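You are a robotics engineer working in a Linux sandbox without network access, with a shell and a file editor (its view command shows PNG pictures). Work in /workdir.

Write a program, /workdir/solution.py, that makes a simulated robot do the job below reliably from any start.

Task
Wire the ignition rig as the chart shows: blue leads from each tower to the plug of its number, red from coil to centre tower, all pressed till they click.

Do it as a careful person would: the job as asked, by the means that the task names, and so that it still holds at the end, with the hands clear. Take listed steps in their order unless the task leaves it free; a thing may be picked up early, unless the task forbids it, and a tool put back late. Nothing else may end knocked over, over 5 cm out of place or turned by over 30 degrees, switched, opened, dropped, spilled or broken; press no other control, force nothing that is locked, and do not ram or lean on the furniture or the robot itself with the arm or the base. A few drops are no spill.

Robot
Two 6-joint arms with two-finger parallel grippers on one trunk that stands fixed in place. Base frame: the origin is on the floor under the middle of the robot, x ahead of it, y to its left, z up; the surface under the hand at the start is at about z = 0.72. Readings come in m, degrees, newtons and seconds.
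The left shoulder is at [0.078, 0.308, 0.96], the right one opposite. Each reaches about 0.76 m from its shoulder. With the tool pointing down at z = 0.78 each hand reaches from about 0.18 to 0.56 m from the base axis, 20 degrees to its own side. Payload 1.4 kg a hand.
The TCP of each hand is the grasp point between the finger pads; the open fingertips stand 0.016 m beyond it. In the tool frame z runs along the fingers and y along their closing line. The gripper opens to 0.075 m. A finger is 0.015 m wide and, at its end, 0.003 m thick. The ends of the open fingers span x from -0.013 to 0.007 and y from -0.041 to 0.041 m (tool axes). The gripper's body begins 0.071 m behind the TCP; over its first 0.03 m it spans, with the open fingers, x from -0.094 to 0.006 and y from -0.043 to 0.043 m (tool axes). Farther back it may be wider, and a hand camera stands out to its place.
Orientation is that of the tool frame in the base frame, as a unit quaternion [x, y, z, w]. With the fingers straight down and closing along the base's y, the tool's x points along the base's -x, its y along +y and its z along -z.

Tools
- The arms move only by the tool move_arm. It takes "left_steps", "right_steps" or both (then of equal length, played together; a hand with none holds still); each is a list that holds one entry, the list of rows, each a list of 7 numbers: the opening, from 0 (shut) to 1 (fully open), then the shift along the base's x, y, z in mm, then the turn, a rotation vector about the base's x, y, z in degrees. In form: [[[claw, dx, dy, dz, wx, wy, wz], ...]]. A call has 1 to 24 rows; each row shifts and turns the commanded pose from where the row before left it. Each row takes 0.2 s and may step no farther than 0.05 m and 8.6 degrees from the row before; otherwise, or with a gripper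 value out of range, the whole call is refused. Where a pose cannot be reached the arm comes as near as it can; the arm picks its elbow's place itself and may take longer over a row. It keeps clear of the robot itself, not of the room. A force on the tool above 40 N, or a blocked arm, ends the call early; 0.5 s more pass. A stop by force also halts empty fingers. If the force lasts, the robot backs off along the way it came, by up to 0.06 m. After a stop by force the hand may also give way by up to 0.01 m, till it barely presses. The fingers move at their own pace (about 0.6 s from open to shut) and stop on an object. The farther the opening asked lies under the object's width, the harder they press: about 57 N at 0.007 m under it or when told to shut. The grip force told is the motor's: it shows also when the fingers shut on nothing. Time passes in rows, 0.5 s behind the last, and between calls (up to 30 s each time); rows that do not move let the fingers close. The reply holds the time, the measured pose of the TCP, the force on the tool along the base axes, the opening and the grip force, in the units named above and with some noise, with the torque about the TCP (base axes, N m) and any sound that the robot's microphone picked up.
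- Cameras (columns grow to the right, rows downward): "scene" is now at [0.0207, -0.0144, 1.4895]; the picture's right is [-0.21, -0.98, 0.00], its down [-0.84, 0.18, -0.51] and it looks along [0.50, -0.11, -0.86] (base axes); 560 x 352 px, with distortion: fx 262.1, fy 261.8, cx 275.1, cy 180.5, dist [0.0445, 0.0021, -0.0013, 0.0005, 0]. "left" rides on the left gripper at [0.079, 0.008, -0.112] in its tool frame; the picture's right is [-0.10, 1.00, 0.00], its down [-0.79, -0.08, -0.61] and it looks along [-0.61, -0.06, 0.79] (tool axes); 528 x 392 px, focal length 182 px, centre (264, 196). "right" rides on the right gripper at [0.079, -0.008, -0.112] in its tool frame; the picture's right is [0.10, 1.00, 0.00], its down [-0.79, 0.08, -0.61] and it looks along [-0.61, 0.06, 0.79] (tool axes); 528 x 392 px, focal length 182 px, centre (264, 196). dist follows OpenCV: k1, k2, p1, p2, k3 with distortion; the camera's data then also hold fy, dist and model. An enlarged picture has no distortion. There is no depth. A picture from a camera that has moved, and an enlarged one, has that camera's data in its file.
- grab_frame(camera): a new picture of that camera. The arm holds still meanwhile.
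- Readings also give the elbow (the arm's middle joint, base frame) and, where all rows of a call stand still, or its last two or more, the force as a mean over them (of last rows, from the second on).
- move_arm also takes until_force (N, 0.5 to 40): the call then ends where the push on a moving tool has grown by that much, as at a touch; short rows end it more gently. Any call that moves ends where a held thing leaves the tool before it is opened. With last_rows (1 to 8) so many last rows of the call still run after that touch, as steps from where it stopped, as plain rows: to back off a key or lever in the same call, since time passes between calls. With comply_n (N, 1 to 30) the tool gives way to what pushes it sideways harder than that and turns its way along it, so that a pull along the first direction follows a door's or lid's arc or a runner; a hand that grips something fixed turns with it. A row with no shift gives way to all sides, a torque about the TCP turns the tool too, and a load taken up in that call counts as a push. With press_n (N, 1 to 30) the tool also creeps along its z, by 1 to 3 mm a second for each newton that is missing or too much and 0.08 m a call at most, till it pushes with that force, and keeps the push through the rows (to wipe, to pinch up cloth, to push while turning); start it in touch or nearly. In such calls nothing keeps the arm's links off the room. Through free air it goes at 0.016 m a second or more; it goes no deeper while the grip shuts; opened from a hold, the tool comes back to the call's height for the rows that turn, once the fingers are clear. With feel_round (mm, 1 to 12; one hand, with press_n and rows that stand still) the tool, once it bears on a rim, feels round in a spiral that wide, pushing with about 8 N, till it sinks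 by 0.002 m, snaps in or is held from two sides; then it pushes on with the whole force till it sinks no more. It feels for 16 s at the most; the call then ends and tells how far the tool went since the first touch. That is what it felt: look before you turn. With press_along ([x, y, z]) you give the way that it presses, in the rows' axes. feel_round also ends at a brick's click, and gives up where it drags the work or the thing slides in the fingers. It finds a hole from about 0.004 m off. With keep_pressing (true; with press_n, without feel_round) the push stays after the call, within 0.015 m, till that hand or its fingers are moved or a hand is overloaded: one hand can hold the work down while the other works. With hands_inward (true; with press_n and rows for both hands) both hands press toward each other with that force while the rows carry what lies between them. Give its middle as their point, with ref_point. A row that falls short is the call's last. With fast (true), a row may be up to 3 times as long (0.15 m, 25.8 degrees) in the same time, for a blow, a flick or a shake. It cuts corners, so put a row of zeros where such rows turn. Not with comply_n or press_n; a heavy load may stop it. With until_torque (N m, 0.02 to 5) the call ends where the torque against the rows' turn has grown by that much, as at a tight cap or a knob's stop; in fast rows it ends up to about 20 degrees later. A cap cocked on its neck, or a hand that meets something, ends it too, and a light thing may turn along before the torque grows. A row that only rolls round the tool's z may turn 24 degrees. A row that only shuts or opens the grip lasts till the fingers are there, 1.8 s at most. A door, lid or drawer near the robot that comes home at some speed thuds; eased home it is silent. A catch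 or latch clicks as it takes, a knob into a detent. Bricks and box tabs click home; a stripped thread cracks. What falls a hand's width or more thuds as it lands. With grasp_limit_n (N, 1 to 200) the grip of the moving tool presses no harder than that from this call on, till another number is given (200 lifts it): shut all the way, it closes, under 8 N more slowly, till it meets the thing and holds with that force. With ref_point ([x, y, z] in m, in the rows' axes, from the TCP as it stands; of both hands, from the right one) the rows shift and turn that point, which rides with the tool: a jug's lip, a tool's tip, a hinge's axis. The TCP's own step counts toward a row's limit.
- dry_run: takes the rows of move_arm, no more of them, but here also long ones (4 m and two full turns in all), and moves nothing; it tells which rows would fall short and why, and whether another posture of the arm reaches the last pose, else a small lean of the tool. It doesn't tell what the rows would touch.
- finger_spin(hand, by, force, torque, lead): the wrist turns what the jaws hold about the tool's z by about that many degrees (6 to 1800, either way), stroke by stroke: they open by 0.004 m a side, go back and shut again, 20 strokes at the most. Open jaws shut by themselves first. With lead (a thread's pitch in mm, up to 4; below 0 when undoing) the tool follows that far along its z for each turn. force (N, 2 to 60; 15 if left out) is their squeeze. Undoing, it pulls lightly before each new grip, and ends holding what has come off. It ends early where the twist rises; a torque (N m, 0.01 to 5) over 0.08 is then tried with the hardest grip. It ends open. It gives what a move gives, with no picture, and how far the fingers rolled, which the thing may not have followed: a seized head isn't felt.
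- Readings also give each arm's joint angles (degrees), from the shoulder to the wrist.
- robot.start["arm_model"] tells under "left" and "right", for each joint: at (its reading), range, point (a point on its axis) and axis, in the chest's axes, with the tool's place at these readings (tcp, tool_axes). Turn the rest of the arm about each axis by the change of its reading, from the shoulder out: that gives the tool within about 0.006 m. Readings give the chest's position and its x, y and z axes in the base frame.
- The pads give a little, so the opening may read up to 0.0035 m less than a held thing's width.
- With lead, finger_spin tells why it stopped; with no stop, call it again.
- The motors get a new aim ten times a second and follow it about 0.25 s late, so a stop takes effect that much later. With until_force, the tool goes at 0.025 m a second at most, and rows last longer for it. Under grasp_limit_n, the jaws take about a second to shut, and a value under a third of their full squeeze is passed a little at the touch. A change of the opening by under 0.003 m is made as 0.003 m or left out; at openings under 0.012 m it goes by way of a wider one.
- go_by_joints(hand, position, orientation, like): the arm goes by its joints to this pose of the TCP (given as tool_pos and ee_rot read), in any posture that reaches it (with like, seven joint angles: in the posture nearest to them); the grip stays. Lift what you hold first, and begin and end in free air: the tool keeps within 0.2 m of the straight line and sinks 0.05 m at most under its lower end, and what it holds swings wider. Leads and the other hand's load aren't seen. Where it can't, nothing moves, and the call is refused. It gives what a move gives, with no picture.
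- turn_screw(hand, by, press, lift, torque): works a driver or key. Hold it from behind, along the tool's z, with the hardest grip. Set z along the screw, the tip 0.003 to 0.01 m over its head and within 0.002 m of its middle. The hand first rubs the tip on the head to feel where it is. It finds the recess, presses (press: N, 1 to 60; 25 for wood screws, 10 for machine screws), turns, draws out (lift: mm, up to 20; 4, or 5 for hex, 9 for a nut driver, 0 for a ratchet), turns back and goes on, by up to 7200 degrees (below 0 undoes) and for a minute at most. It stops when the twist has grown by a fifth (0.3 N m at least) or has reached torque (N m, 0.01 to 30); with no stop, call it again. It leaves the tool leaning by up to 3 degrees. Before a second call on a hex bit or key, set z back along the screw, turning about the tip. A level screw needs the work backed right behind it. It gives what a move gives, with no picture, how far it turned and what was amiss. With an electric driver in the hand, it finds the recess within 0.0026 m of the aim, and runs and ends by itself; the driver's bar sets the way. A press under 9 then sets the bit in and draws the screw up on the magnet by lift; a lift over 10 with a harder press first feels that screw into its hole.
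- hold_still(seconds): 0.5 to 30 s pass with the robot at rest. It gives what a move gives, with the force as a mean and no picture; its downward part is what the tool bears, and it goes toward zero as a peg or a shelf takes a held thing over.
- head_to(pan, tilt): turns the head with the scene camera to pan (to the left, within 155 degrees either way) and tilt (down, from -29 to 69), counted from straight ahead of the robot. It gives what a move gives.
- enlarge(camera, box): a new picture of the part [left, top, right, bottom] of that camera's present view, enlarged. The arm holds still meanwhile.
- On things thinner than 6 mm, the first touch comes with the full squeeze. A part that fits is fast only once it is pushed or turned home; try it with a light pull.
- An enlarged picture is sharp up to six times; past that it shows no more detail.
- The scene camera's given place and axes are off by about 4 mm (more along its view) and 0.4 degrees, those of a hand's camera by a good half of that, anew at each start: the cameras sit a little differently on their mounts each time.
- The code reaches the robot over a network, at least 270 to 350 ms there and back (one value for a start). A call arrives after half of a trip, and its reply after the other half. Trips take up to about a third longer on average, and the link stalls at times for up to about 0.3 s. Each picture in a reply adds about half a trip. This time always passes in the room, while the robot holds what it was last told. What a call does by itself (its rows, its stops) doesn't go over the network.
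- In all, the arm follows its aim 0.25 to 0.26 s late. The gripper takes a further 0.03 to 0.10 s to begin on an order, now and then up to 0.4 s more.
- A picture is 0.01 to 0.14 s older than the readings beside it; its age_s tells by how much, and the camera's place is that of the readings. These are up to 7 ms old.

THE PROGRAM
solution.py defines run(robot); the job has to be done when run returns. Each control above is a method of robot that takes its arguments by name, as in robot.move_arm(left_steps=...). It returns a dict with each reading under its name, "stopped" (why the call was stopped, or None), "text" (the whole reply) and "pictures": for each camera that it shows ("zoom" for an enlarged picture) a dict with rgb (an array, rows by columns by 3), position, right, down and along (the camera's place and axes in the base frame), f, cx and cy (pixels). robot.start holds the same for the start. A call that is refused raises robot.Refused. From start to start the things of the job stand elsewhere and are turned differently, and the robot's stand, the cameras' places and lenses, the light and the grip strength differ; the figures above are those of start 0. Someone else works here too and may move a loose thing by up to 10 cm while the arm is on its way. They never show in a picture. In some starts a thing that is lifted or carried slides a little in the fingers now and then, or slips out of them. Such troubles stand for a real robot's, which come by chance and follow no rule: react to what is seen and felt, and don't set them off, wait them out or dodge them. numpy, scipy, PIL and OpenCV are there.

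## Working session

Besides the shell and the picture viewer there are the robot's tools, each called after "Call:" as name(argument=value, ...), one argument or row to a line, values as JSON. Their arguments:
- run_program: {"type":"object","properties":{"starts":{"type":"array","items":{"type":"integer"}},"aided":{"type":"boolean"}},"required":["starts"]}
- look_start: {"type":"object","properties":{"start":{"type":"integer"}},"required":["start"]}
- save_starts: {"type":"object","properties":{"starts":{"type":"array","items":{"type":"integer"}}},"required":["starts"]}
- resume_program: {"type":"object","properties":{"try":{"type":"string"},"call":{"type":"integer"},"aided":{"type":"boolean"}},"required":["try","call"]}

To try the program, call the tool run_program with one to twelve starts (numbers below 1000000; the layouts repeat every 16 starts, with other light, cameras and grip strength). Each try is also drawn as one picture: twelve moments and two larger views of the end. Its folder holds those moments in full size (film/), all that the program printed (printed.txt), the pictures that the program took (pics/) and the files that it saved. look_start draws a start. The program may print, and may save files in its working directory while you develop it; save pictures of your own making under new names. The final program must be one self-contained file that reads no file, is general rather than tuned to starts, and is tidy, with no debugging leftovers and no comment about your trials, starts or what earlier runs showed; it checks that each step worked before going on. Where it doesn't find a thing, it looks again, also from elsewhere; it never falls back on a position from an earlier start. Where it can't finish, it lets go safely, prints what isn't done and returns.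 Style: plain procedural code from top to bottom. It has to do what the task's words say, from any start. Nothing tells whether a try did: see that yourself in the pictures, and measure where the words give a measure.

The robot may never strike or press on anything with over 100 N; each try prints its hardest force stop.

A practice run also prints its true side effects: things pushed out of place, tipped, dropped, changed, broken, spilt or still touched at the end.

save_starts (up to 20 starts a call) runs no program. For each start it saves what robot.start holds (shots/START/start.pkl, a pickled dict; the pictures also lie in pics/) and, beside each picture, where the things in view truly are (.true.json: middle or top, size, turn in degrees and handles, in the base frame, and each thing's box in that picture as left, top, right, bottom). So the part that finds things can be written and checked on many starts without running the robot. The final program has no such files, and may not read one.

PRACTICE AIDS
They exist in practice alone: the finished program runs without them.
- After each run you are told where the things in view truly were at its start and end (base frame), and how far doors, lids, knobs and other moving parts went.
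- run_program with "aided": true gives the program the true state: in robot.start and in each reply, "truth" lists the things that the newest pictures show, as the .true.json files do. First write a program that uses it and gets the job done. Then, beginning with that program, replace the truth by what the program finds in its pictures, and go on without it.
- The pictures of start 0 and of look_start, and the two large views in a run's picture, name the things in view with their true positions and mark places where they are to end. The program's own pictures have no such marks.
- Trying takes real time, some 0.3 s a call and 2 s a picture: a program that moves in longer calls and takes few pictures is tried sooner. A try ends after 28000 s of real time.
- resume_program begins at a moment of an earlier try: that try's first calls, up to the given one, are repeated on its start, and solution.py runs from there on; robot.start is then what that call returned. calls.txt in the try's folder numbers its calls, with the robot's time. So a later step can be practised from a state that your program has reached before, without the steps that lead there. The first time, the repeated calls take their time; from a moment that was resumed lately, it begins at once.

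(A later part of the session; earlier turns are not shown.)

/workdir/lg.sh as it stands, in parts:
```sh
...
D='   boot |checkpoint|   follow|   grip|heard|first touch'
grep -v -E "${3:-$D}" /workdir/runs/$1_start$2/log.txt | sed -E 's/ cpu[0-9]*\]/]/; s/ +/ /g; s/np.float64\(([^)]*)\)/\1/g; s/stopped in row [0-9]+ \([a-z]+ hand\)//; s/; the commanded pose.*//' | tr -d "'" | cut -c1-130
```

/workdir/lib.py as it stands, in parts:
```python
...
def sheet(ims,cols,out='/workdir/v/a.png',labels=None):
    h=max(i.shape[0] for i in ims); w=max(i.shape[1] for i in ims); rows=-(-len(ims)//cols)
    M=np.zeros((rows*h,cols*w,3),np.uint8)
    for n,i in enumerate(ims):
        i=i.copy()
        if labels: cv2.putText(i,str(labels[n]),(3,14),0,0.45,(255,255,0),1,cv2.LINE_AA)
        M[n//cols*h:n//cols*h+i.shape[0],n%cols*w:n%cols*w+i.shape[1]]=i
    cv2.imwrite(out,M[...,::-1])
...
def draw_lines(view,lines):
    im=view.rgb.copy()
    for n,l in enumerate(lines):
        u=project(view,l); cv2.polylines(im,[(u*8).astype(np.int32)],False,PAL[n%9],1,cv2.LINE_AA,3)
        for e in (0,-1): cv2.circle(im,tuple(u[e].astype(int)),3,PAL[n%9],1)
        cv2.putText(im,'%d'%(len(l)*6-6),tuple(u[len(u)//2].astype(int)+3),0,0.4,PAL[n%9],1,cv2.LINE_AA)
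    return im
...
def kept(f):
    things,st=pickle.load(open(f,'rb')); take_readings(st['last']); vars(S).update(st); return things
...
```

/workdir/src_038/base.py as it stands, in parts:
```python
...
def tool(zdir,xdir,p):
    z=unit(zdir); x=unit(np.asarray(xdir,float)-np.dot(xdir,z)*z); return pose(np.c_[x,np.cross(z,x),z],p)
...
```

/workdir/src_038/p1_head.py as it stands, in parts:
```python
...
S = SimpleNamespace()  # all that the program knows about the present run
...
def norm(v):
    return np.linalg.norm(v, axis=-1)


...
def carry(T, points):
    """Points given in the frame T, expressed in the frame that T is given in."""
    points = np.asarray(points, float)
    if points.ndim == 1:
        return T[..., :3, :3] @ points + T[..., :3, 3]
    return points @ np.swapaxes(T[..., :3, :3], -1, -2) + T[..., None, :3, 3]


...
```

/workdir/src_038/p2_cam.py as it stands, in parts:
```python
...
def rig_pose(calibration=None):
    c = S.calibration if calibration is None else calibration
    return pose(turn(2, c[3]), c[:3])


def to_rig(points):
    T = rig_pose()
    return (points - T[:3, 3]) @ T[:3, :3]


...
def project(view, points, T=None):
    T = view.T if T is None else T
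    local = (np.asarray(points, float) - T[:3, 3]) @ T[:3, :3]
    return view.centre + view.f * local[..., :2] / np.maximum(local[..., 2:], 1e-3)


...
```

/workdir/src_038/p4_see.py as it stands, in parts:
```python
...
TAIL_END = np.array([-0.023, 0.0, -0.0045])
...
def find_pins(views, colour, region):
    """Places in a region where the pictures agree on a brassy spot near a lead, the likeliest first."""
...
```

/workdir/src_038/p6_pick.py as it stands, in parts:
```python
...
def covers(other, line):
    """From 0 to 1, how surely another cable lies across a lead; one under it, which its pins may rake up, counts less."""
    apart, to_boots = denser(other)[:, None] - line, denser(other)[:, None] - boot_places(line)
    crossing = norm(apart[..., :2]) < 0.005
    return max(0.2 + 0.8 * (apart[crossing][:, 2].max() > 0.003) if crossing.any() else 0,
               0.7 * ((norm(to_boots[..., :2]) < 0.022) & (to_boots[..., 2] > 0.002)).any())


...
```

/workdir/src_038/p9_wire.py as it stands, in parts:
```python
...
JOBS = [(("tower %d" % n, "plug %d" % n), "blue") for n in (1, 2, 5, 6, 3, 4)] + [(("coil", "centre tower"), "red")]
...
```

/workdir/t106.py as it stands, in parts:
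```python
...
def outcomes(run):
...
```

View /workdir/v/a.png

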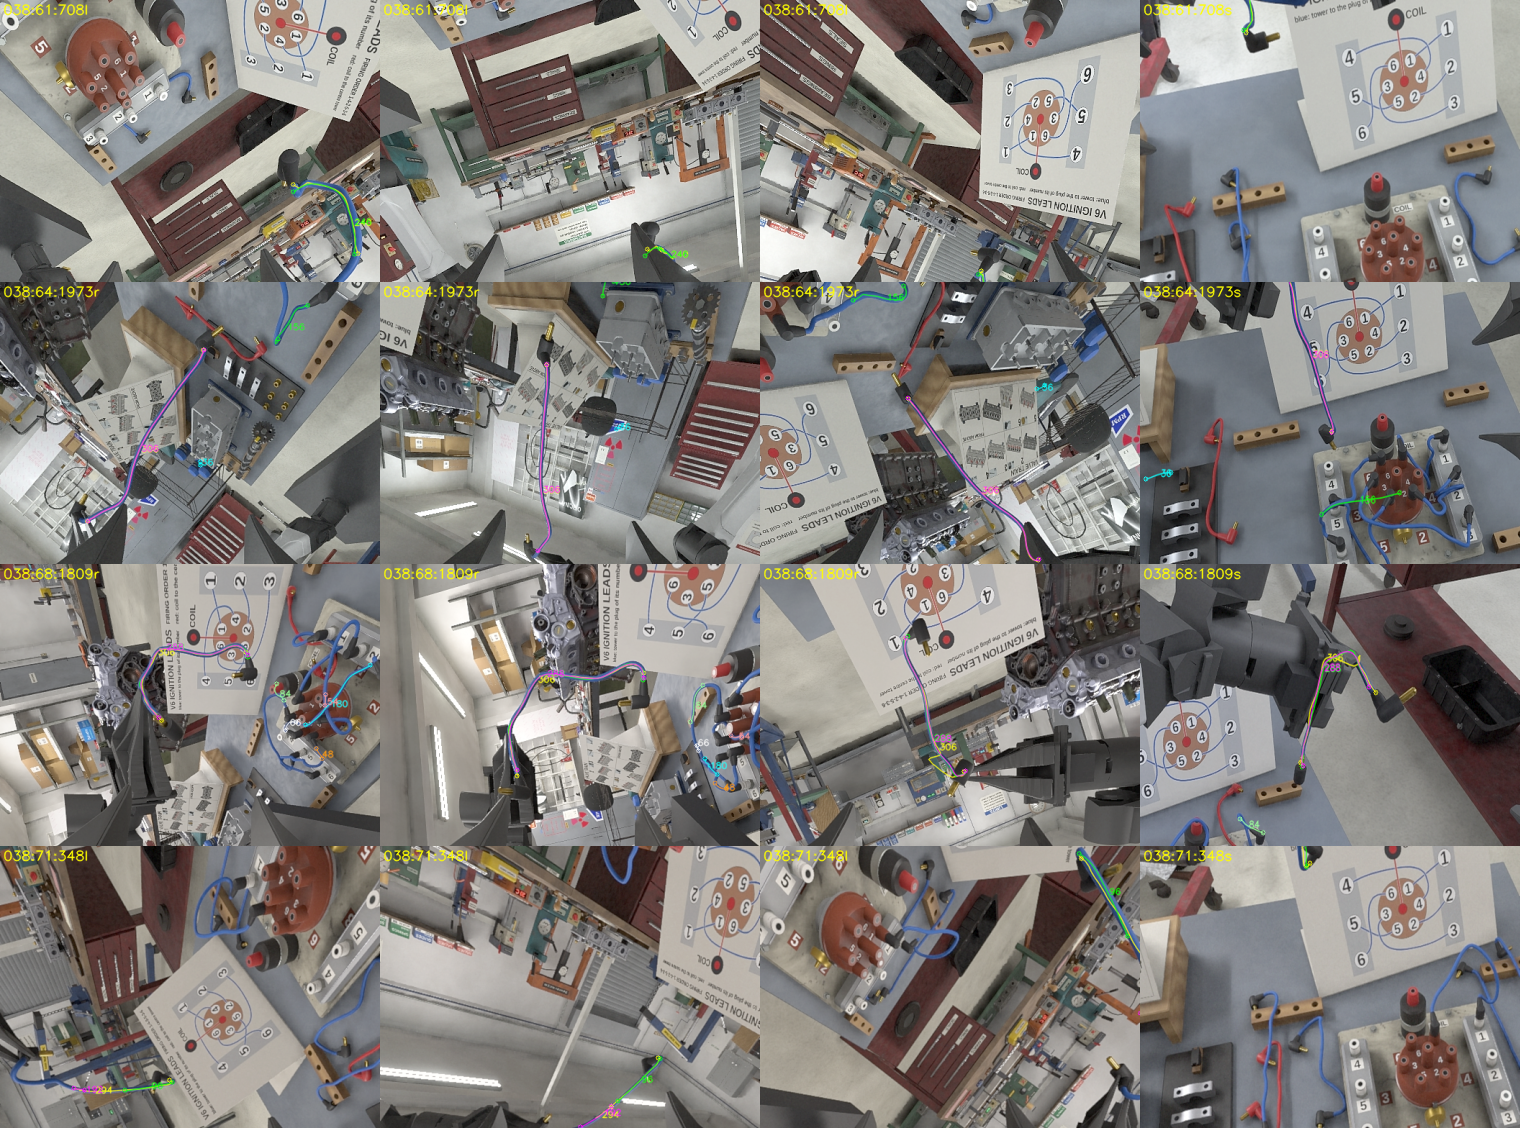

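```bash
cd /workdir; cat > t111.py <<'E'
from lib import *
for s in range(60,72):
    P=[]
    for f in sorted(glob.glob(f'runs/038_start{s}/keep_*_air.pkl')):
        views,holder,colour=kept(f)
        if holder not in S.held: P.append(to_rig(tool(holder)[:3,3]))
    P=np.array(P); print(s,'rig',rig_pose()[:2,3].round(2),np.degrees(S.calibration[3]).round(),'chart',np.round(S.chart,2),'x',np.percentile(P[:,0],[0,25,50,75,100]).round(2),'y',np.percentile(P[:,1],[0,50,100]).round(2))
E
python3 t111.py; cat t106.py; sed -n '/^def colours/,/^def boot_outline/p' src/p4_see.py
```

```text
60 rig [ 0.43 -0.1 ] -2.0 chart [ 0.26 -0.   -0.03  0.23] x [-0.06 -0.02  0.    0.02  0.05] y [-0.01  0.11  0.18]
61 rig [ 0.42 -0.13] 1.0 chart [ 0.27 -0.11  0.12  0.23] x [-0.03 -0.01  0.    0.03  0.07] y [-0.02  0.08  0.19]
62 rig [ 0.38 -0.09] -2.0 chart [0.29 0.02 0.14 0.23] x [-0.03 -0.    0.02  0.06  0.1 ] y [0.01 0.08 0.18]
63 rig [ 0.42 -0.09] -1.0 chart [ 0.27 -0.02  0.07  0.23] x [-0.03  0.01  0.04  0.06  0.09] y [-0.05  0.07  0.17]
64 rig [ 0.42 -0.13] 0.0 chart [0.28 0.   0.07 0.23] x [-0.03 -0.01  0.01  0.03  0.05] y [0.06 0.1  0.2 ]
65 rig [ 0.38 -0.14] -1.0 chart [ 0.28 -0.05  0.01  0.23] x [-0.05  0.    0.04  0.05  0.11] y [-0.06  0.11  0.25]
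66 rig [ 0.42 -0.08] 1.0 chart [ 0.26  0.02 -0.03  0.23] x [-0.03 -0.01  0.02  0.04  0.09] y [-0.08  0.09  0.19]
67 rig [ 0.38 -0.12] 2.0 chart [ 0.27 -0.03  0.02  0.23] x [-0.03 -0.02 -0.    0.03  0.07] y [0.   0.12 0.18]
68 rig [0.4  0.21] 45.0 chart [ 0.26 -0.04  0.1   0.23] x [-0.05 -0.03 -0.02 -0.01  0.07] y [-0.21 -0.12 -0.01]
69 rig [ 0.43 -0.08] 1.0 chart [ 0.24 -0.    0.    0.23] x [-0.03 -0.01  0.01  0.03  0.05] y [-0.04  0.04  0.16]
70 rig [ 0.47 -0.18] 1.0 chart [ 0.28 -0.01  0.12  0.23] x [-0.11 -0.03 -0.02 -0.01  0.02] y [0.09 0.2  0.29]
71 rig [ 0.47 -0.13] 1.0 chart [ 0.27 -0.03  0.14  0.23] x [-0.08 -0.02  0.01  0.03  0.06] y [0.01 0.12 0.27]
# outcomes of picks in a run
import re,sys,glob,pickle
def outcomes(run):
    out=[]
    for d in sorted(glob.glob(f'/workdir/runs/{run}_start*')):
        s=d.split('start')[-1]; cur=None
        for l in open(d+'/log.txt'):
            m=re.match(r'\[(\d+) (\d+)s cpu\d+\] (.*)',l)
            if not m: continue
            n,t,x=int(m[1]),int(m[2]),m[3]
            if x.startswith('options'): cur=dict(run=run,s=s,n=n,opt=x,ev=[],picked=None); out.append(cur)
            elif cur is None: continue
            elif x.startswith('pick'): cur['picked']=x.split(']')[-1].strip()
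            elif x.startswith('seat ') or x.startswith('JOB'): cur=None
            elif 'thud' in x: cur['ev'].append('thud')
            elif x.startswith('take tangled'): cur['ev'].append('tang')
            elif x.startswith('take lost'): cur['ev'].append('lost')
            elif x.startswith('take in the way'): cur['ev'].append('way')
            elif x.startswith('lay down'): cur['ev'].append('lay')
    return out
if __name__=='__main__':
    o=outcomes(sys.argv[1])
    print(len(o),sum(c['picked']!='None' for c in o))
    print(' '.join(f"{c['run']}:{c['s']}:{c['n']}{c['ev']}".replace("'",'').replace(' ','') for c in o if 'thud' in c['ev'] or 'tang' in c['ev']))
def colours(view):
    """How blue, red, brassy, yellow (as brass that mirrors red things is too) and dark each pixel is."""
    if not hasattr(view, "colours"):
        r, g, b = np.moveaxis(np.log(cv2.GaussianBlur(view.rgb.astype(np.float32), (0, 0), 0.7) + 6), -1, 0)
        view.colours = {
            "blue": np.clip((b - r - 0.3) / 0.5, 0, 1) * np.clip((b - g - 0.12) / 0.12, 0, 1),
            "red": np.clip((r - g - 0.25) / 0.55, 0, 1) * np.clip((b - g + 0.2 * (r - g) + 0.04) / 0.08, 0, 1),
            "brass": np.clip((g - b - 0.2) / 0.35, 0, 1) * np.clip((0.55 * (g - b) - (r - g) + 0.04) / 0.08, 0, 1),
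            "yellow": np.clip((g - b - 0.3 - 0.25 * np.maximum(r - g, 0)) / 0.2, 0, 1),
            "dark": np.clip((5.2 - np.maximum(np.maximum(r, g), b)) / 0.7, 0, 3)}
    return view.colours


def boot_outline(sight):
```

```bash
cd /workdir; python3 t106.py 038 2>&1 | cut -c1-170 | head -130
```

```text
192 150
038:60:727[thud] 038:60:979[thud] 038:60:1172[tang,lay] 038:61:55[thud] 038:62:289[tang,lay] 038:62:911[way,lay,lay,lay,lay,thud] 038:62:1560[tang,lay] 038:63:1278[lay,th
```

```bash
cd /workdir; cat > t112.py <<'E'
from lib import *
from t106 import outcomes
def reach(points,out=0.02):
    d=np.full(points.shape[:-1],9.0)
    for names,_ in JOBS:
        if all(n in S.plugged for n in names):
            d=np.minimum(d,sum(norm(points-carry(S.plugged[n],TAIL_END-[out,0,0])) for n in names)+2*out)
    return d
for s in range(60,72):
    M=[]
    for f in sorted(glob.glob(f'runs/038_start{s}/keep_*_rig.pkl')):
        views,lines=kept(f)
        M.append(max([reach(l).max() for l in lines.values()],default=0))
    print(s,'rig max',np.round(M,2))
for o in outcomes('038'):
    views,found,options=kept(f"runs/038_start{o['s']}/keep_{o['n']:04d}_pick.pkl")
    if not options: continue
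    p=min(options,key=lambda o:o.cost); d=reach(p.line)
    cov=sum(covers(l,p.line) for k in found for l in found[k] if l is not p.line and not (len(l)==len(p.line) and np.allclose(l,p.line)))
    print(o['s'],o['n'],len(S.plugged)//2,p.colour[0],'%.1f'%p.cost,'cov %.1f'%cov,len(p.line)*6,'out',int((d>.31).sum()*6),'%.2f'%min(d.max(),1),'y %.2f'%to_rig(p.line)[:,1].mean(),'' if o['picked']!='None' else 'MISS',','.join(o['ev']),end=' | ')
E
python3 t112.py
```

```text
60 rig max [0.2  0.2  0.25 0.26 0.31 0.28 0.31 0.31 0.26 0.33 0.35]
61 rig max [0.24 0.28 0.34 0.24 0.3  0.28 0.37]
62 rig max [0.25 0.25 0.25 0.5  0.27 0.26 0.28 0.25 0.3  0.31]
63 rig max [0.21 0.21 0.21 0.27 0.27 0.27 0.27 0.33 0.27]
64 rig max [0.24 0.26 0.26 0.27 0.27 0.27 0.28]
65 rig max [0.25 0.28 0.27 0.27 0.32 0.34 0.32]
66 rig max [0.29 0.3  0.29 0.3  0.29 0.33 0.29]
67 rig max [0.25 0.22 0.27 0.35 0.26 0.29 0.29 0.31]
68 rig max [0.23 0.38 0.38 0.41 0.35 0.26 0.35]
69 rig max [0.3  0.35 0.3  0.36 0.33 0.34 0.35]
70 rig max [0.43 0.25 0.27 0.44 0.27 0.29]
71 rig max [0.24 0.43 0.29 0.29 0.28]
60 74 0 b -1.9 cov 0.2 312 out 312 1.00 y 0.00   | 60 278 1 b 0.3 cov 0.4 294 out 186 0.55 y -0.22   | 60 527 2 b 1.0 cov 0.0 66 out 66 0.45 y 0.02   | 60 727 3 b 4.7 cov 1.0 294 out 294 0.87 y 0.31  thud | 60 979 4 b 4.5 cov 1.0 306 out 306 0.61 y -0.30  thud | 60 1172 5 b -1.4 cov 0.0 252 out 180 0.59 y -0.20  tang,lay | 60 1216 5 b 1.1 cov 0.0 300 out 300 0.60 y 0.22   | 60 1515 6 r 3.8 cov 0.7 312 out 312 0.96 y 0.31   | 61 55 0 b -2.5 cov 0.2 312 out 312 1.00 y -0.27  thud | 61 727 0 b 0.8 cov 0.0 300 out 300 1.00 y -0.18   | 61 863 1 b 0.2 cov 0.0 300 out 300 1.00 y 0.33   | 61 1082 2 b 2.3 cov 0.0 168 out 168 0.74 y 0.19   | 61 1237 3 b 4.7 cov 1.0 300 out 300 0.76 y 0.26  lay | 61 1380 3 b 4.1 cov 0.9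 294 out 294 0.67 y 0.27   | 61 1568 4 b 4.0 cov 0.7 222 out 222 0.49 y 0.24   | 61 1901 5 r 6.2 cov 0.7 294 out 294 0.85 y 0.37   | 62 59 0 b -0.6 cov 0.0 306 out 306 1.00 y 0.12   | 62 289 1 b 0.0 cov 0.0 282 out 282 0.60 y -0.32  tang,lay | 62 378 1 b 0.1 cov 0.0 282 out 282 1.00 y 0.35   | 62 588 2 b 2.3 cov 0.6 312 out 312 0.89 y 0.27   | 62 746 3 b 0.2 cov 0.0 300 out 300 0.67 y 0.25   | 62 911 3 b -6.0 cov 1.0 276 out 72 0.39 y 0.14  way,lay,lay,lay,lay,thud | 62 956 3 b -9.3 cov 0.0 162 out 0 0.30 y 0.07  lost | 62 985 3 b -0.6 cov 0.7 312 out 54 0.39 y 0.10  lost | 62 1013 3 b -0.6 cov 0.4 264 out 156 0.41 y 0.16   | 62 1364 4 b 3.1 cov 1.2 300 out 180 0.63 y -0.19   | 62 1560 5 b 0.1 cov 0.0 288 out 288 0.47 y -0.20  tang,lay | 62 1631 5 b 3.7 cov 1.0 312 out 150 0.52 y 0.19   | 62 1818 6 r 3.0 cov 0.7 294 out 282 0.76 y 0.26   | 63 62 0 b -2.2 cov 0.0 306 out 306 1.00 y -0.16   | 63 228 1 b 0.0 cov 0.0 294 out 294 0.65 y -0.30   | 63 528 2 b 1.2 cov 0.2 228 out 228 0.62 y 0.18   | 63 694 3 b 2.3 cov 0.0 156 out 156 0.70 y 0.19   | 63 953 4 b 0.0 cov 0.0 294 out 294 0.52 y -0.20   | 63 1247 5 r 2.9 cov 0.2 312 out 312 0.72 y 0.27  lay | 63 1278 5 r 3.7 cov 0.2 300 out 270 0.62 y 0.25  lay,thud | 63 1305 5 b 4.7 cov 0.9 252 out 252 0.71 y 0.32  thud,way,lay | 63 1429 5 b -5.4 cov 1.4 312 out 174 0.40 y -0.15 MISS  | 63 1442 5 b 1.0 cov 0.2 312 out 312 0.67 y 0.31  way,lay | 63 1505 5 b 6.4 cov 1.4 90 out 0 0.21 y -0.02  lost | 63 1533 5 b -0.2 cov 0.0 300 out 294 0.67 y 0.30   | 63 2032 6 r 0.0 cov 0.0 312 out 312 0.62 y 0.27  tang,lay | 63 2114 6 r 5.0 cov 1.0 312 out 276 0.44 y 0.22   | 64 59 0 b 0.1 cov 0.0 288 out 288 1.00 y 0.29   | 64 1022 1 b 5.8 cov 0.2 156 out 156 0.46 y -0.20 MISS  | 64 1045 1 b -0.3 cov 0.0 294 out 294 0.73 y 0.22   | 64 1210 2 b 0.0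 cov 0.0 312 out 312 0.75 y 0.26   | 64 1411 3 b 8.7 cov 1.2 282 out 282 0.50 y -0.23   | 64 1651 4 b 4.5 cov 1.0 312 out 312 0.51 y -0.21   | 64 1910 5 b 0.0 cov 0.0 306 out 306 0.58 y -0.23  tang,lay | 64 1991 5 b 1.0 cov 0.0 312 out 258 0.47 y 0.23   | 64 2213 6 r 0.2 cov 0.0 300 out 300 0.83 y 0.36  tang,lay | 64 2251 6 r 0.2 cov 0.0 312 out 312 0.68 y 0.30   | 65 61 0 b 3.0 cov 0.0 126 out 126 1.00 y -0.30  way,lay | 65 137 0 b 5.3 cov 0.0 102 out 102 1.00 y -0.09  way,lay | 65 223 0 b -1.0 cov 0.0 294 out 294 1.00 y -0.22   | 65 379 1 b 2.7 cov 1.0 294 out 294 0.69 y 0.20  tang,lay,thud | 65 417 1 b -1.5 cov 0.0 312 out 312 0.69 y 0.14   | 65 590 2 b 4.6 cov 1.0 300 out 300 0.93 y 0.32   | 65 872 3 b 0.1 cov 0.0 294 out 294 0.78 y 0.37   | 65 1073 4 b 3.3 cov 0.7 288 out 288 0.63 y 0.23   | 65 1345 5 b 0.1 cov 0.0 300 out 300 0.71 y 0.27   | 65 1533 6 r 3.6 cov 0.7 240 out 240 0.61 y 0.31   | 66 58 0 b 4.1 cov 0.9 300 out 300 1.00 y -0.24  tang,lay,lay | 66 100 0 b -0.9 cov 0.0 288 out 288 1.00 y 0.32 MISS  | 66 120 0 b -0.5 cov 0.0 312 out 312 1.00 y -0.19  tang,lay | 66 158 0 b -2.2 cov 0.2 312 out 312 1.00 y 0.08  way,lay | 66 271 0 b 1.5 cov 0.0 228 out 228 1.00 y -0.25  tang,lay | 66 343 0 b 2.2 cov 0.0 306 out 306 1.00 y 0.35  thud | 66 565 1 b 1.0 cov 0.2 270 out 270 0.82 y 0.19  tang,lay | 66 603 1 b 1.9 cov 1.2 306 out 306 0.63 y 0.11  lost | 66 631 1 b 1.1 cov 1.0 306 out 306 0.66 y 0.12  tang,lay | 66 706 1 b 1.9 cov 0.0 294 out 294 0.74 y 0.19   | 66 920 2 b 1.1 cov 0.0 222 out 222 1.00 y 0.33   | 66 1338 3 b 4.2 cov 0.7 198 out 198 0.54 y 0.23  tang,lay,lay,thud | 66 1414 3 b 1.3 cov 0.0 300 out 300 0.72 y 0.25   | 66 1579 4 b 6.7 cov 0.0 66 out 0 0.29 y -0.08 MISS  | 66 1606 4 b 4.1 cov 0.9 306 out 270 0.53 y -0.28  tang,lay | 66 1658 4 b -1.0 cov 0.0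 294 out 186 0.50 y 0.22  thud | 66 1827 4 b 0.1 cov 0.0 294 out 294 0.64 y -0.31   | 66 1986 5 r 0.1 cov 0.0 312 out 312 0.75 y 0.31   | 66 2147 6 b 5.8 cov 0.7 66 out 0 0.20 y -0.07  lost | 67 59 0 b -0.6 cov 0.0 246 out 246 1.00 y -0.32 MISS  | 67 83 0 b -0.2 cov 0.0 168 out 168 1.00 y 0.15 MISS  | 67 105 0 b -1.4 cov 0.2 294 out 294 1.00 y -0.21  way,lay | 67 147 0 b -8.4 cov 0.0 222 out 222 1.00 y -0.15   | 67 344 1 b 0.2 cov 0.0 168 out 168 0.69 y 0.15   | 67 720 2 b 1.8 cov 0.4 294 out 294 0.87 y 0.26   | 67 892 3 b 0.0 cov 0.0 294 out 294 0.75 y 0.25  way,lay | 67 931 3 b -0.9 cov 0.2 306 out 198 0.67 y 0.24  way,lay | 67 971 3 b 2.3 cov 0.9 300 out 198 0.60 y 0.23   | 67 1142 4 b 4.0 cov 0.7 282 out 282 0.64 y 0.29   | 67 1581 5 b 0.2 cov 0.0 138 out 0 0.23 y 0.04 MISS  | 67 1605 5 b 4.4 cov 0.0 72 out 0 0.21 y 0.13  lost | 67 1636 5 b 0.4 cov 1.0 312 out 0 0.31 y -0.03  lost | 67 1672 5 b 4.6 cov 0.7 72 out 0 0.23 y 0.05  lost | 67 1711 5 b -1.5 cov 0.2 300 out 0 0.27 y -0.01 MISS  | 67 1729 5 b 11.8 cov 3.4 312 out 0 0.25 y 0.03  lost | 67 1754 5 b -3.8 cov 0.0 306 out 0 0.27 y -0.07  lost | 67 1779 5 b 3.5 cov 1.4 168 out 0 0.25 y -0.01  lost | 67 1843 5 b 10.4 cov 0.0 156 out 0 0.26 y 0.02 MISS  | 67 1870 5 b 3.9 cov 0.0 102 out 102 0.63 y -0.31  tang,lay | 67 1911 5 b 3.4 cov 1.0 222 out 0 0.24 y -0.08  lost | 67 1936 5 b -2.4 cov 0.0 312 out 0 0.25 y 0.05  lost | 67 1965 5 b 9.0 cov 1.0 144 out 0 0.28 y -0.01  lost | 67 1990 5 b -1.4 cov 0.0 246 out 0 0.20 y -0.07 MISS  | 67 2011 5 b 1.8 cov 0.2 306 out 306 0.59 y 0.29  way,lay | 67 2054 5 b 0.1 cov 2.0 216 out 0 0.29 y -0.07  lost | 67 2080 5 b 0.7 cov 0.0 138 out 0 0.25 y 0.02  lost | 67 2106 5 b 1.4 cov 0.7 270 out 48 0.36 y 0.15  way,lay | 67 2146 5 b -8.5 cov 0.0 162 out 0 0.27 y 0.01 MISS  | 67 2170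 5 b -4.0 cov 0.0 96 out 0 0.23 y 0.01  lost | 67 2198 5 b 3.7 cov 0.7 144 out 0 0.27 y -0.00  lost | 67 2234 5 b -1.5 cov 0.0 294 out 168 0.45 y 0.21   | 68 57 0 b -2.4 cov 0.0 300 out 300 1.00 y 0.09   | 68 308 1 b -1.4 cov 0.0 300 out 300 0.70 y 0.19   | 68 573 2 b 4.6 cov 1.0 300 out 300 0.94 y 0.29  thud | 68 1065 3 b 3.3 cov 0.0 150 out 150 0.62 y -0.30   | 68 1220 4 b 2.4 cov 0.2 312 out 312 0.45 y -0.21 MISS  | 68 1244 4 b 4.8 cov 0.9 312 out 312 0.46 y -0.21   | 68 1500 5 b 0.5 cov 0.0 270 out 270 0.48 y -0.18  way,lay | 68 1553 5 r 3.3 cov 2.7 306 out 0 0.29 y -0.01  lay | 68 1593 5 b 6.1 cov 1.0 282 out 282 0.75 y 0.29  tang,lay | 68 1644 5 b 4.6 cov 0.7 306 out 174 0.55 y 0.23  tang,lay | 68 1693 5 b 0.2 cov 0.2 150 out 6 0.32 y 0.07  lost | 68 1720 5 b 10.4 cov 1.9 276 out 276 0.66 y 0.29  thud,way,lay | 68 1762 5 b -2.6 cov 0.7 246 out 0 0.29 y -0.05  lost | 68 1790 5 b 2.8 cov 0.0 282 out 282 0.52 y 0.22  tang,lay | 68 1829 5 b 6.8 cov 0.7 258 out 258 0.51 y 0.23   | 68 2036 6 r 6.8 cov 2.0 288 out 102 0.45 y -0.08   | 69 57 0 b 3.4 cov 1.0 312 out 312 1.00 y -0.21  thud,way,lay | 69 133 0 b -2.1 cov 0.0 186 out 186 1.00 y 0.12   | 69 342 1 b -4.4 cov 0.0 288 out 288 0.59 y 0.11   | 69 670 2 b -0.8 cov 0.0 276 out 276 0.68 y 0.19   | 69 1016 3 b 1.8 cov 0.4 300 out 300 0.64 y 0.30   | 69 1224 4 r 3.3 cov 0.2 300 out 300 0.75 y 0.34 MISS  | 69 1246 4 r 3.4 cov 0.2 306 out 306 0.77 y 0.33  lay | 69 1273 4 b 3.0 cov 0.0 144 out 144 0.79 y 0.32   | 69 1444 4 b -0.2 cov 0.0 288 out 288 0.59 y -0.19   | 69 1751 5 r 0.0 cov 0.0 312 out 312 0.66 y 0.26  way,lay | 69 1802 5 r -0.1 cov 0.0 312 out 312 0.54 y 0.25  way,lay | 69 1856 5 r -0.2 cov 0.0 300 out 300 0.61 y 0.26   | 70 60 0 b 1.1 cov 0.2 288 out 288 1.00 y -0.20   | 70 376 1 b 2.1 cov 0.4 288 out 288 0.89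 y 0.28   | 70 568 2 b 4.7 cov 0.9 258 out 258 0.93 y 0.28   | 70 747 3 b 0.3 cov 0.0 294 out 294 0.63 y 0.24   | 70 907 4 b 1.3 cov 0.2 294 out 294 0.47 y -0.26   | 70 1331 4 r 0.9 cov 0.0 288 out 288 0.76 y 0.31  lay | 70 1361 4 b 2.3 cov 0.7 300 out 228 0.52 y 0.23   | 70 1897 5 b 0.3 cov 0.0 312 out 312 0.59 y -0.26   | 70 2106 6 r 1.2 cov 0.0 228 out 228 0.76 y 0.37   | 71 69 0 b 0.5 cov 0.2 312 out 312 1.00 y -0.26   | 71 274 1 b -0.1 cov 0.2 306 out 306 0.82 y 0.22  tang,lay | 71 367 1 b -0.5 cov 0.0 306 out 306 0.69 y 0.18   | 71 688 2 b 0.1 cov 0.0 306 out 306 0.88 y 0.28   | 71 857 3 b 0.1 cov 0.0 288 out 288 0.52 y -0.26   | 71 1192 4 b 0.4 cov 0.0 294 out 294 0.42 y -0.18  lay | 71 1382 4 b -1.2 cov 0.0 312 out 312 0.44 y 0.19   | 71 1664 5 b 5.7 cov 0.9 258 out 258 0.59 y 0.25  way,lay | 71 1708 5 b 17.0 cov 3.4 108 out 0 0.20 y 0.01 MISS  | 71 1734 5 b -2.4 cov 1.7 312 out 162 0.46 y 0.17  way,lay | 71 1773 5 b -0.6 cov 0.7 84 out 0 0.20 y 0.00  lost | 71 1803 5 b -1.0 cov 0.0 300 out 300 0.45 y 0.19  lay | 71 1941 5 b 2.2 cov 0.0 234 out 234 0.68 y 0.26   | 
```

```bash
cd /workdir; sed -n '/^def brass_rays/,/^def ring_templates/p' src/p4_see.py; cat > t113.py <<'E'
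from lib import *
ims=[];lab=[]
for a in sys.argv[1:]:
    s,n=a.split(':')
    views,found,options=kept(f"runs/038_start{s}/keep_{int(n):04d}_pick.pkl")
    def region(p):
        r=to_rig(p); return (np.abs(r[...,0]-.02)<.2)&(np.abs(r[...,1])<.3)&(p[...,2]>.72)&(p[...,2]<.9)
    t=time.time(); pins=find_pins(views,'blue',region)
    p=min(options,key=lambda o:o.cost)
    print(a,'%.1fs'%(time.time()-t),to_rig(np.array(pins)).round(3).tolist() if len(pins) else [],[round(min([norm(q-l[[0,-1]]).min() for l in found['blue']]),3) for q in pins])
    im=draw_lines(views[1],[p.line])
    for q in pins: cv2.circle(im,tuple(project(views[1],q).astype(int)),8,(255,0,255),2)
    ims.append(cv2.resize(im,(380,282),interpolation=cv2.INTER_AREA)); lab.append(a)
sheet(ims,4,labels=lab)
E
python3 t113.py 62:956 62:985 62:1013 63:1505 66:2147 67:1581 67:1636 67:1729 67:1936 68:1693 68:1762 71:1773
```

```text
def brass_rays(view):
    """Lines of sight to the brassy spots of a picture that have the size of a pin."""
    _, _, stats, centres = cv2.connectedComponentsWithStats((colours(view)["brass"] > 0.4).astype(np.uint8))
    area = stats[1:, cv2.CC_STAT_AREA] / view.scale ** 2
    order = np.argsort(-area)
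    return rays(view, centres[1:][order[(area[order] > 5e-6) & (area[order] < 3e-4)][:80]])


def colour_near(views, places, kind, reach):
    """The share of the pictures that show a colour near each place; a place outside a picture counts half."""
    total = 0.0
    for view in views:
        apart = cv2.distanceTransform((colours(view)[kind] < 0.5).astype(np.uint8), cv2.DIST_L2, 3)
        got = sample(apart, project(view, places), np.nan) * depth(view, places) / view.f
        total = total + np.nan_to_num(np.exp(-(got / reach) ** 4), nan=0.5)
    return total / len(views)


def find_pins(views, colour, region):
    """Places in a region where the pictures agree on a brassy spot near a lead, the likeliest first."""
    eyes, sights = [view.T[:3, 3] for view in views], [brass_rays(view) for view in views]
    places = [np.zeros((0, 3))]
    for i, j in combinations(range(len(views)), 2):
        a, b, span = sights[i][:, None], sights[j], eyes[j] - eyes[i]
        c = dot(a, b)
        on_a = eyes[i] + a * ((dot(a, span) - c * dot(b, span)) / (1.000001 - c * c))[..., None]
        on_b = eyes[j] + b * dot(on_a - eyes[j], b)[..., None]
        places.append(((on_a + on_b) / 2)[(np.abs(c) < 0.96) & (norm(on_a - on_b) < 0.009)])
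    places = np.vstack(places)
    places, pins = places[region(places)], []
    score = (colour_near(views, places, "brass", 0.009) + colour_near(views, places, colour, 0.055)
             + colour_near(views, places, "dark" if colour == "blue" else "red", 0.018))
    while len(places) and score.max() > 1.8:
        group = norm(places - places[score.argmax()]) < 0.012
        pins.append(places[group].mean(0))
        places, score = places[~group], score[~group]
    return pins


def ring_templates(scale):
62:956 0.0s [[-0.066, -0.003, 0.772], [0.08, 0.097, 0.819], [-0.068, 0.003, 0.753], [-0.031, 0.038, 0.899], [-0.059, 0.014, 0.899], [-0.028, 0.261, 0.859], [-0.013, 0.269, 0.827], [-0.042, 0.128, 0.831], [-0.054, 0.264, 0.726], [-0.01, -0.264, 0.727], [-0.021, 0.256, 0.874]] [np.float64(0.078), np.float64(0.01), np.float64(0.098), np.float64(0.053), np.float64(0.069), np.float64(0.093), np.float64(0.056), np.float64(0.045), np.float64(0.071), np.float64(0.185), np.float64(0.105)]
62:985 0.0s [[0.039, 0.287, 0.726], [0.077, 0.08, 0.816], [0.017, 0.229, 0.887], [-0.036, 0.244, 0.87], [-0.049, 0.254, 0.727], [-0.018, 0.259, 0.857], [-0.015, 0.233, 0.886], [-0.008, 0.215, 0.902], [-0.038, 0.135, 0.883], [-0.025, 0.258, 0.877], [-0.011, 0.194, 0.9], [-0.038, 0.199, 0.849], [0.211, 0.187, 0.74], [-0.038, 0.19, 0.854], [-0.048, 0.139, 0.877], [-0.042, 0.219, 0.841], [-0.032, 0.254, 0.894], [-0.054, 0.165, 0.865], [-0.076, 0.253, 0.802], [-0.054, 0.144, 0.862], [-0.043, 0.198, 0.835], [-0.043, 0.188, 0.841]] [np.float64(0.012), np.float64(0.035), np.float64(0.155), np.float64(0.158), np.float64(0.091), np.float64(0.146), np.float64(0.154), np.float64(0.149), np.float64(0.086), np.float64(0.167), np.float64(0.132), np.float64(0.109), np.float64(0.151), np.float64(0.103), np.float64(0.086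), np.float64(0.126), np.float64(0.177), np.float64(0.095), np.float64(0.141), np.float64(0.08), np.float64(0.104), np.float64(0.097)]
62:1013 0.0s [[-0.039, 0.207, 0.726], [0.077, 0.057, 0.818], [0.064, 0.076, 0.853], [0.051, 0.252, 0.723], [-0.006, 0.224, 0.825], [-0.021, 0.1, 0.891], [0.038, 0.223, 0.84], [0.059, 0.104, 0.891], [0.078, 0.056, 0.872], [-0.017, 0.107, 0.901], [-0.02, 0.197, 0.832], [-0.02, 0.13, 0.888], [-0.027, 0.134, 0.877], [-0.016, 0.221, 0.843], [-0.014, 0.195, 0.853], [-0.035, 0.14, 0.863], [-0.034, 0.213, 0.894]] [np.float64(0.054), np.float64(0.042), np.float64(0.033), np.float64(0.061), np.float64(0.074), np.float64(0.08), np.float64(0.096), np.float64(0.072), np.float64(0.058), np.float64(0.091), np.float64(0.09), np.float64(0.088), np.float64(0.08), np.float64(0.093), np.float64(0.107), np.float64(0.072), np.float64(0.145)]
63:1505 0.0s [[-0.105, -0.183, 0.749]] [np.float64(0.082)]
66:2147 0.0s [[-0.101, 0.187, 0.733], [0.18, -0.224, 0.753], [-0.101, 0.19, 0.745], [-0.103, 0.181, 0.72], [-0.101, 0.228, 0.742], [-0.098, 0.199, 0.738], [-0.1, 0.193, 0.723], [-0.098, 0.227, 0.728]] [np.float64(0.119), np.float64(0.189), np.float64(0.113), np.float64(0.125), np.float64(0.143), np.float64(0.123), np.float64(0.129), np.float64(0.149)]
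67:1581 0.0s [[-0.031, 0.296, 0.729]] [np.float64(0.207)]
67:1636 0.0s [[-0.031, 0.297, 0.728]] [np.float64(0.214)]
67:1729 0.0s [] []
67:1936 0.0s [[-0.064, -0.009, 0.772], [0.188, 0.245, 0.731], [0.187, 0.233, 0.739], [0.187, 0.218, 0.782], [0.177, 0.187, 0.794], [-0.108, -0.19, 0.742]] [np.float64(0.085), np.float64(0.222), np.float64(0.214), np.float64(0.209), np.float64(0.182), np.float64(0.119)]
68:1693 0.0s [[0.003, 0.155, 0.746], [0.042, 0.176, 0.882], [0.018, 0.133, 0.845], [-0.006, 0.245, 0.841], [0.057, 0.251, 0.866], [0.053, 0.173, 0.891], [0.152, 0.272, 0.729], [-0.015, 0.285, 0.891], [0.148, 0.264, 0.746]] [np.float64(0.029), np.float64(0.104), np.float64(0.048), np.float64(0.113), np.float64(0.145), np.float64(0.11), np.float64(0.093), np.float64(0.171), np.float64(0.097)]
68:1762 0.0s [[0.023, 0.264, 0.73], [0.094, -0.059, 0.757], [0.089, 0.235, 0.748]] [np.float64(0.048), np.float64(0.052), np.float64(0.037)]
71:1773 0.0s [[-0.071, -0.003, 0.735], [0.111, 0.157, 0.757], [-0.108, -0.179, 0.75], [-0.113, -0.188, 0.742], [-0.068, -0.132, 0.857], [-0.08, -0.145, 0.824]] [np.float64(0.029), np.float64(0.044), np.float64(0.104), np.float64(0.116), np.float64(0.079), np.float64(0.079)]
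```

View /workdir/v/a.png

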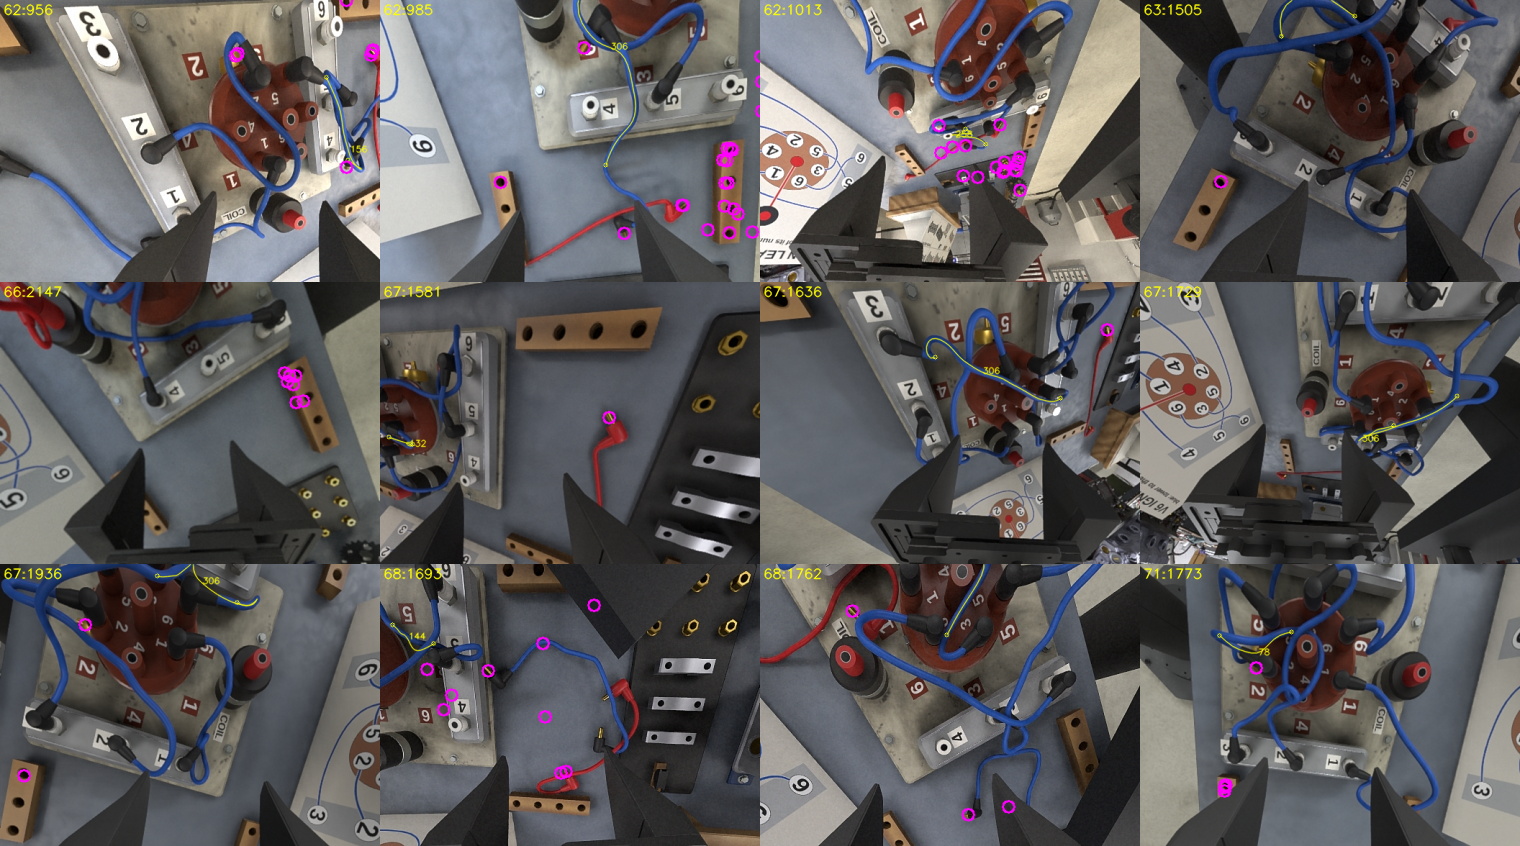

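```bash
cd /workdir; for s in 60 61 62 63 64 65 66 67 68 69 70 71; do echo "== $s"; grep -E "JOB|COVERED|SWIVEL|EMPTY|inspect.*\] \[[a-z]" runs/038_start$s/log.txt | sed -E 's/ cpu[0-9]+//; s/inspect \[[^]]*\]/insp/; s/\{.*//; s/JOB \(tower ([0-9]).*/J\1/; s/JOB \(coil.*/Jred/; s/(SWIVEL [a-z]+ [0-9] [a-z]+ \[[^]]*\]).*/\1/; s/\[([0-9]+) [0-9]+s\]/\1/' | tr '\n' ';' | tr -s ' '; echo; done
```

```text
== 60
63 J1;267 J2;515 J5;715 J6;943 insp [plug 4] ;956 SWIVEL plug 6 left [-23. -60. -81.];968 J3;1149 J4;1401 insp [coil] ;1425 SWIVEL plug 4 left [ -97. -40. -102.];1438 insp [coil] ;1454 SWIVEL plug 4 left [ -94. -40. -103.];1467 insp [coil] ;1490 SWIVEL plug 4 left [ -97. -40. -135.];1503 Jred;
== 61
45 J1;462 COVERED;483 COVERED;851 J2;1020 COVERED;1071 J5;1225 J6;1556 J3;1789 J4;1880 JOB FAILED;1890 Jred;2012 COVERED;2288 J4;
== 62
49 J1;278 J2;577 J5;735 J6;1258 insp [tower 3] ;1272 SWIVEL plug 5 left [-128. 40. -89.];1285 insp [tower 3] ;1307 SWIVEL plug 5 left [-89. 60. -31.];1319 insp [tower 3] ;1340 SWIVEL tower 5 right [ 33. 80. 111.];1353 J3;1549 J4;1806 Jred;2015 COVERED;
== 63
52 J1;216 J2;517 J5;683 J6;806 COVERED;912 insp [plug 4] ;930 SWIVEL plug 6 right [ 19. -60. -39.];942 J3;1197 insp [centre tower] ;1213 SWIVEL plug 2 right [112. -80. 33.];1225 J4;1658 COVERED;1673 COVERED;1794 COVERED;2021 Jred;
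== 64
48 J1;154 COVERED;225 COVERED;244 COVERED;441 COVERED;458 COVERED;564 COVERED;979 insp [tower 4] ;998 SWIVEL tower 1 right [-76. 80. 4.];1010 J2;1199 J5;1400 J6;1640 J3;1887 J4;2141 COVERED;2200 Jred;
== 65
51 J1;368 J2;579 J5;861 J6;976 COVERED;1061 J3;1334 J4;1522 Jred;
== 66
48 J1;554 J2;909 J5;1327 J6;1568 J3;1816 EMPTY plug 5;1816 EMPTY tower 5;1816 J4;1974 Jred;2136 J5;
== 67
49 J1;258 COVERED;332 J2;709 J5;881 J6;1130 J3;1468 insp [centre tower] ;1485 SWIVEL plug 3 right [-26. 40. 12.];1497 insp [centre tower] ;1516 SWIVEL plug 3 right [11. 60. 69.];1528 insp [centre tower] ;1547 SWIVEL tower 3 right [ 9. 80. 88.];1559 J4;
== 68
47 J1;297 J2;562 J5;1054 J6;1208 J3;1488 J4;2024 Jred;
== 69
47 J1;331 J2;659 J5;1004 J6;1156 COVERED;1212 J3;1422 EMPTY plug 6;1422 J4;1701 insp [centre tower] ;1740 Jred;2050 COVERED;2300 COVERED;2320 COVERED;
== 70
49 J1;364 J2;555 J5;735 J6;896 J3;1874 J4;2094 Jred;
== 71
59 J1;263 J2;676 J5;845 J6;1181 J3;1642 insp [tower 4] ;1642 J4;
```

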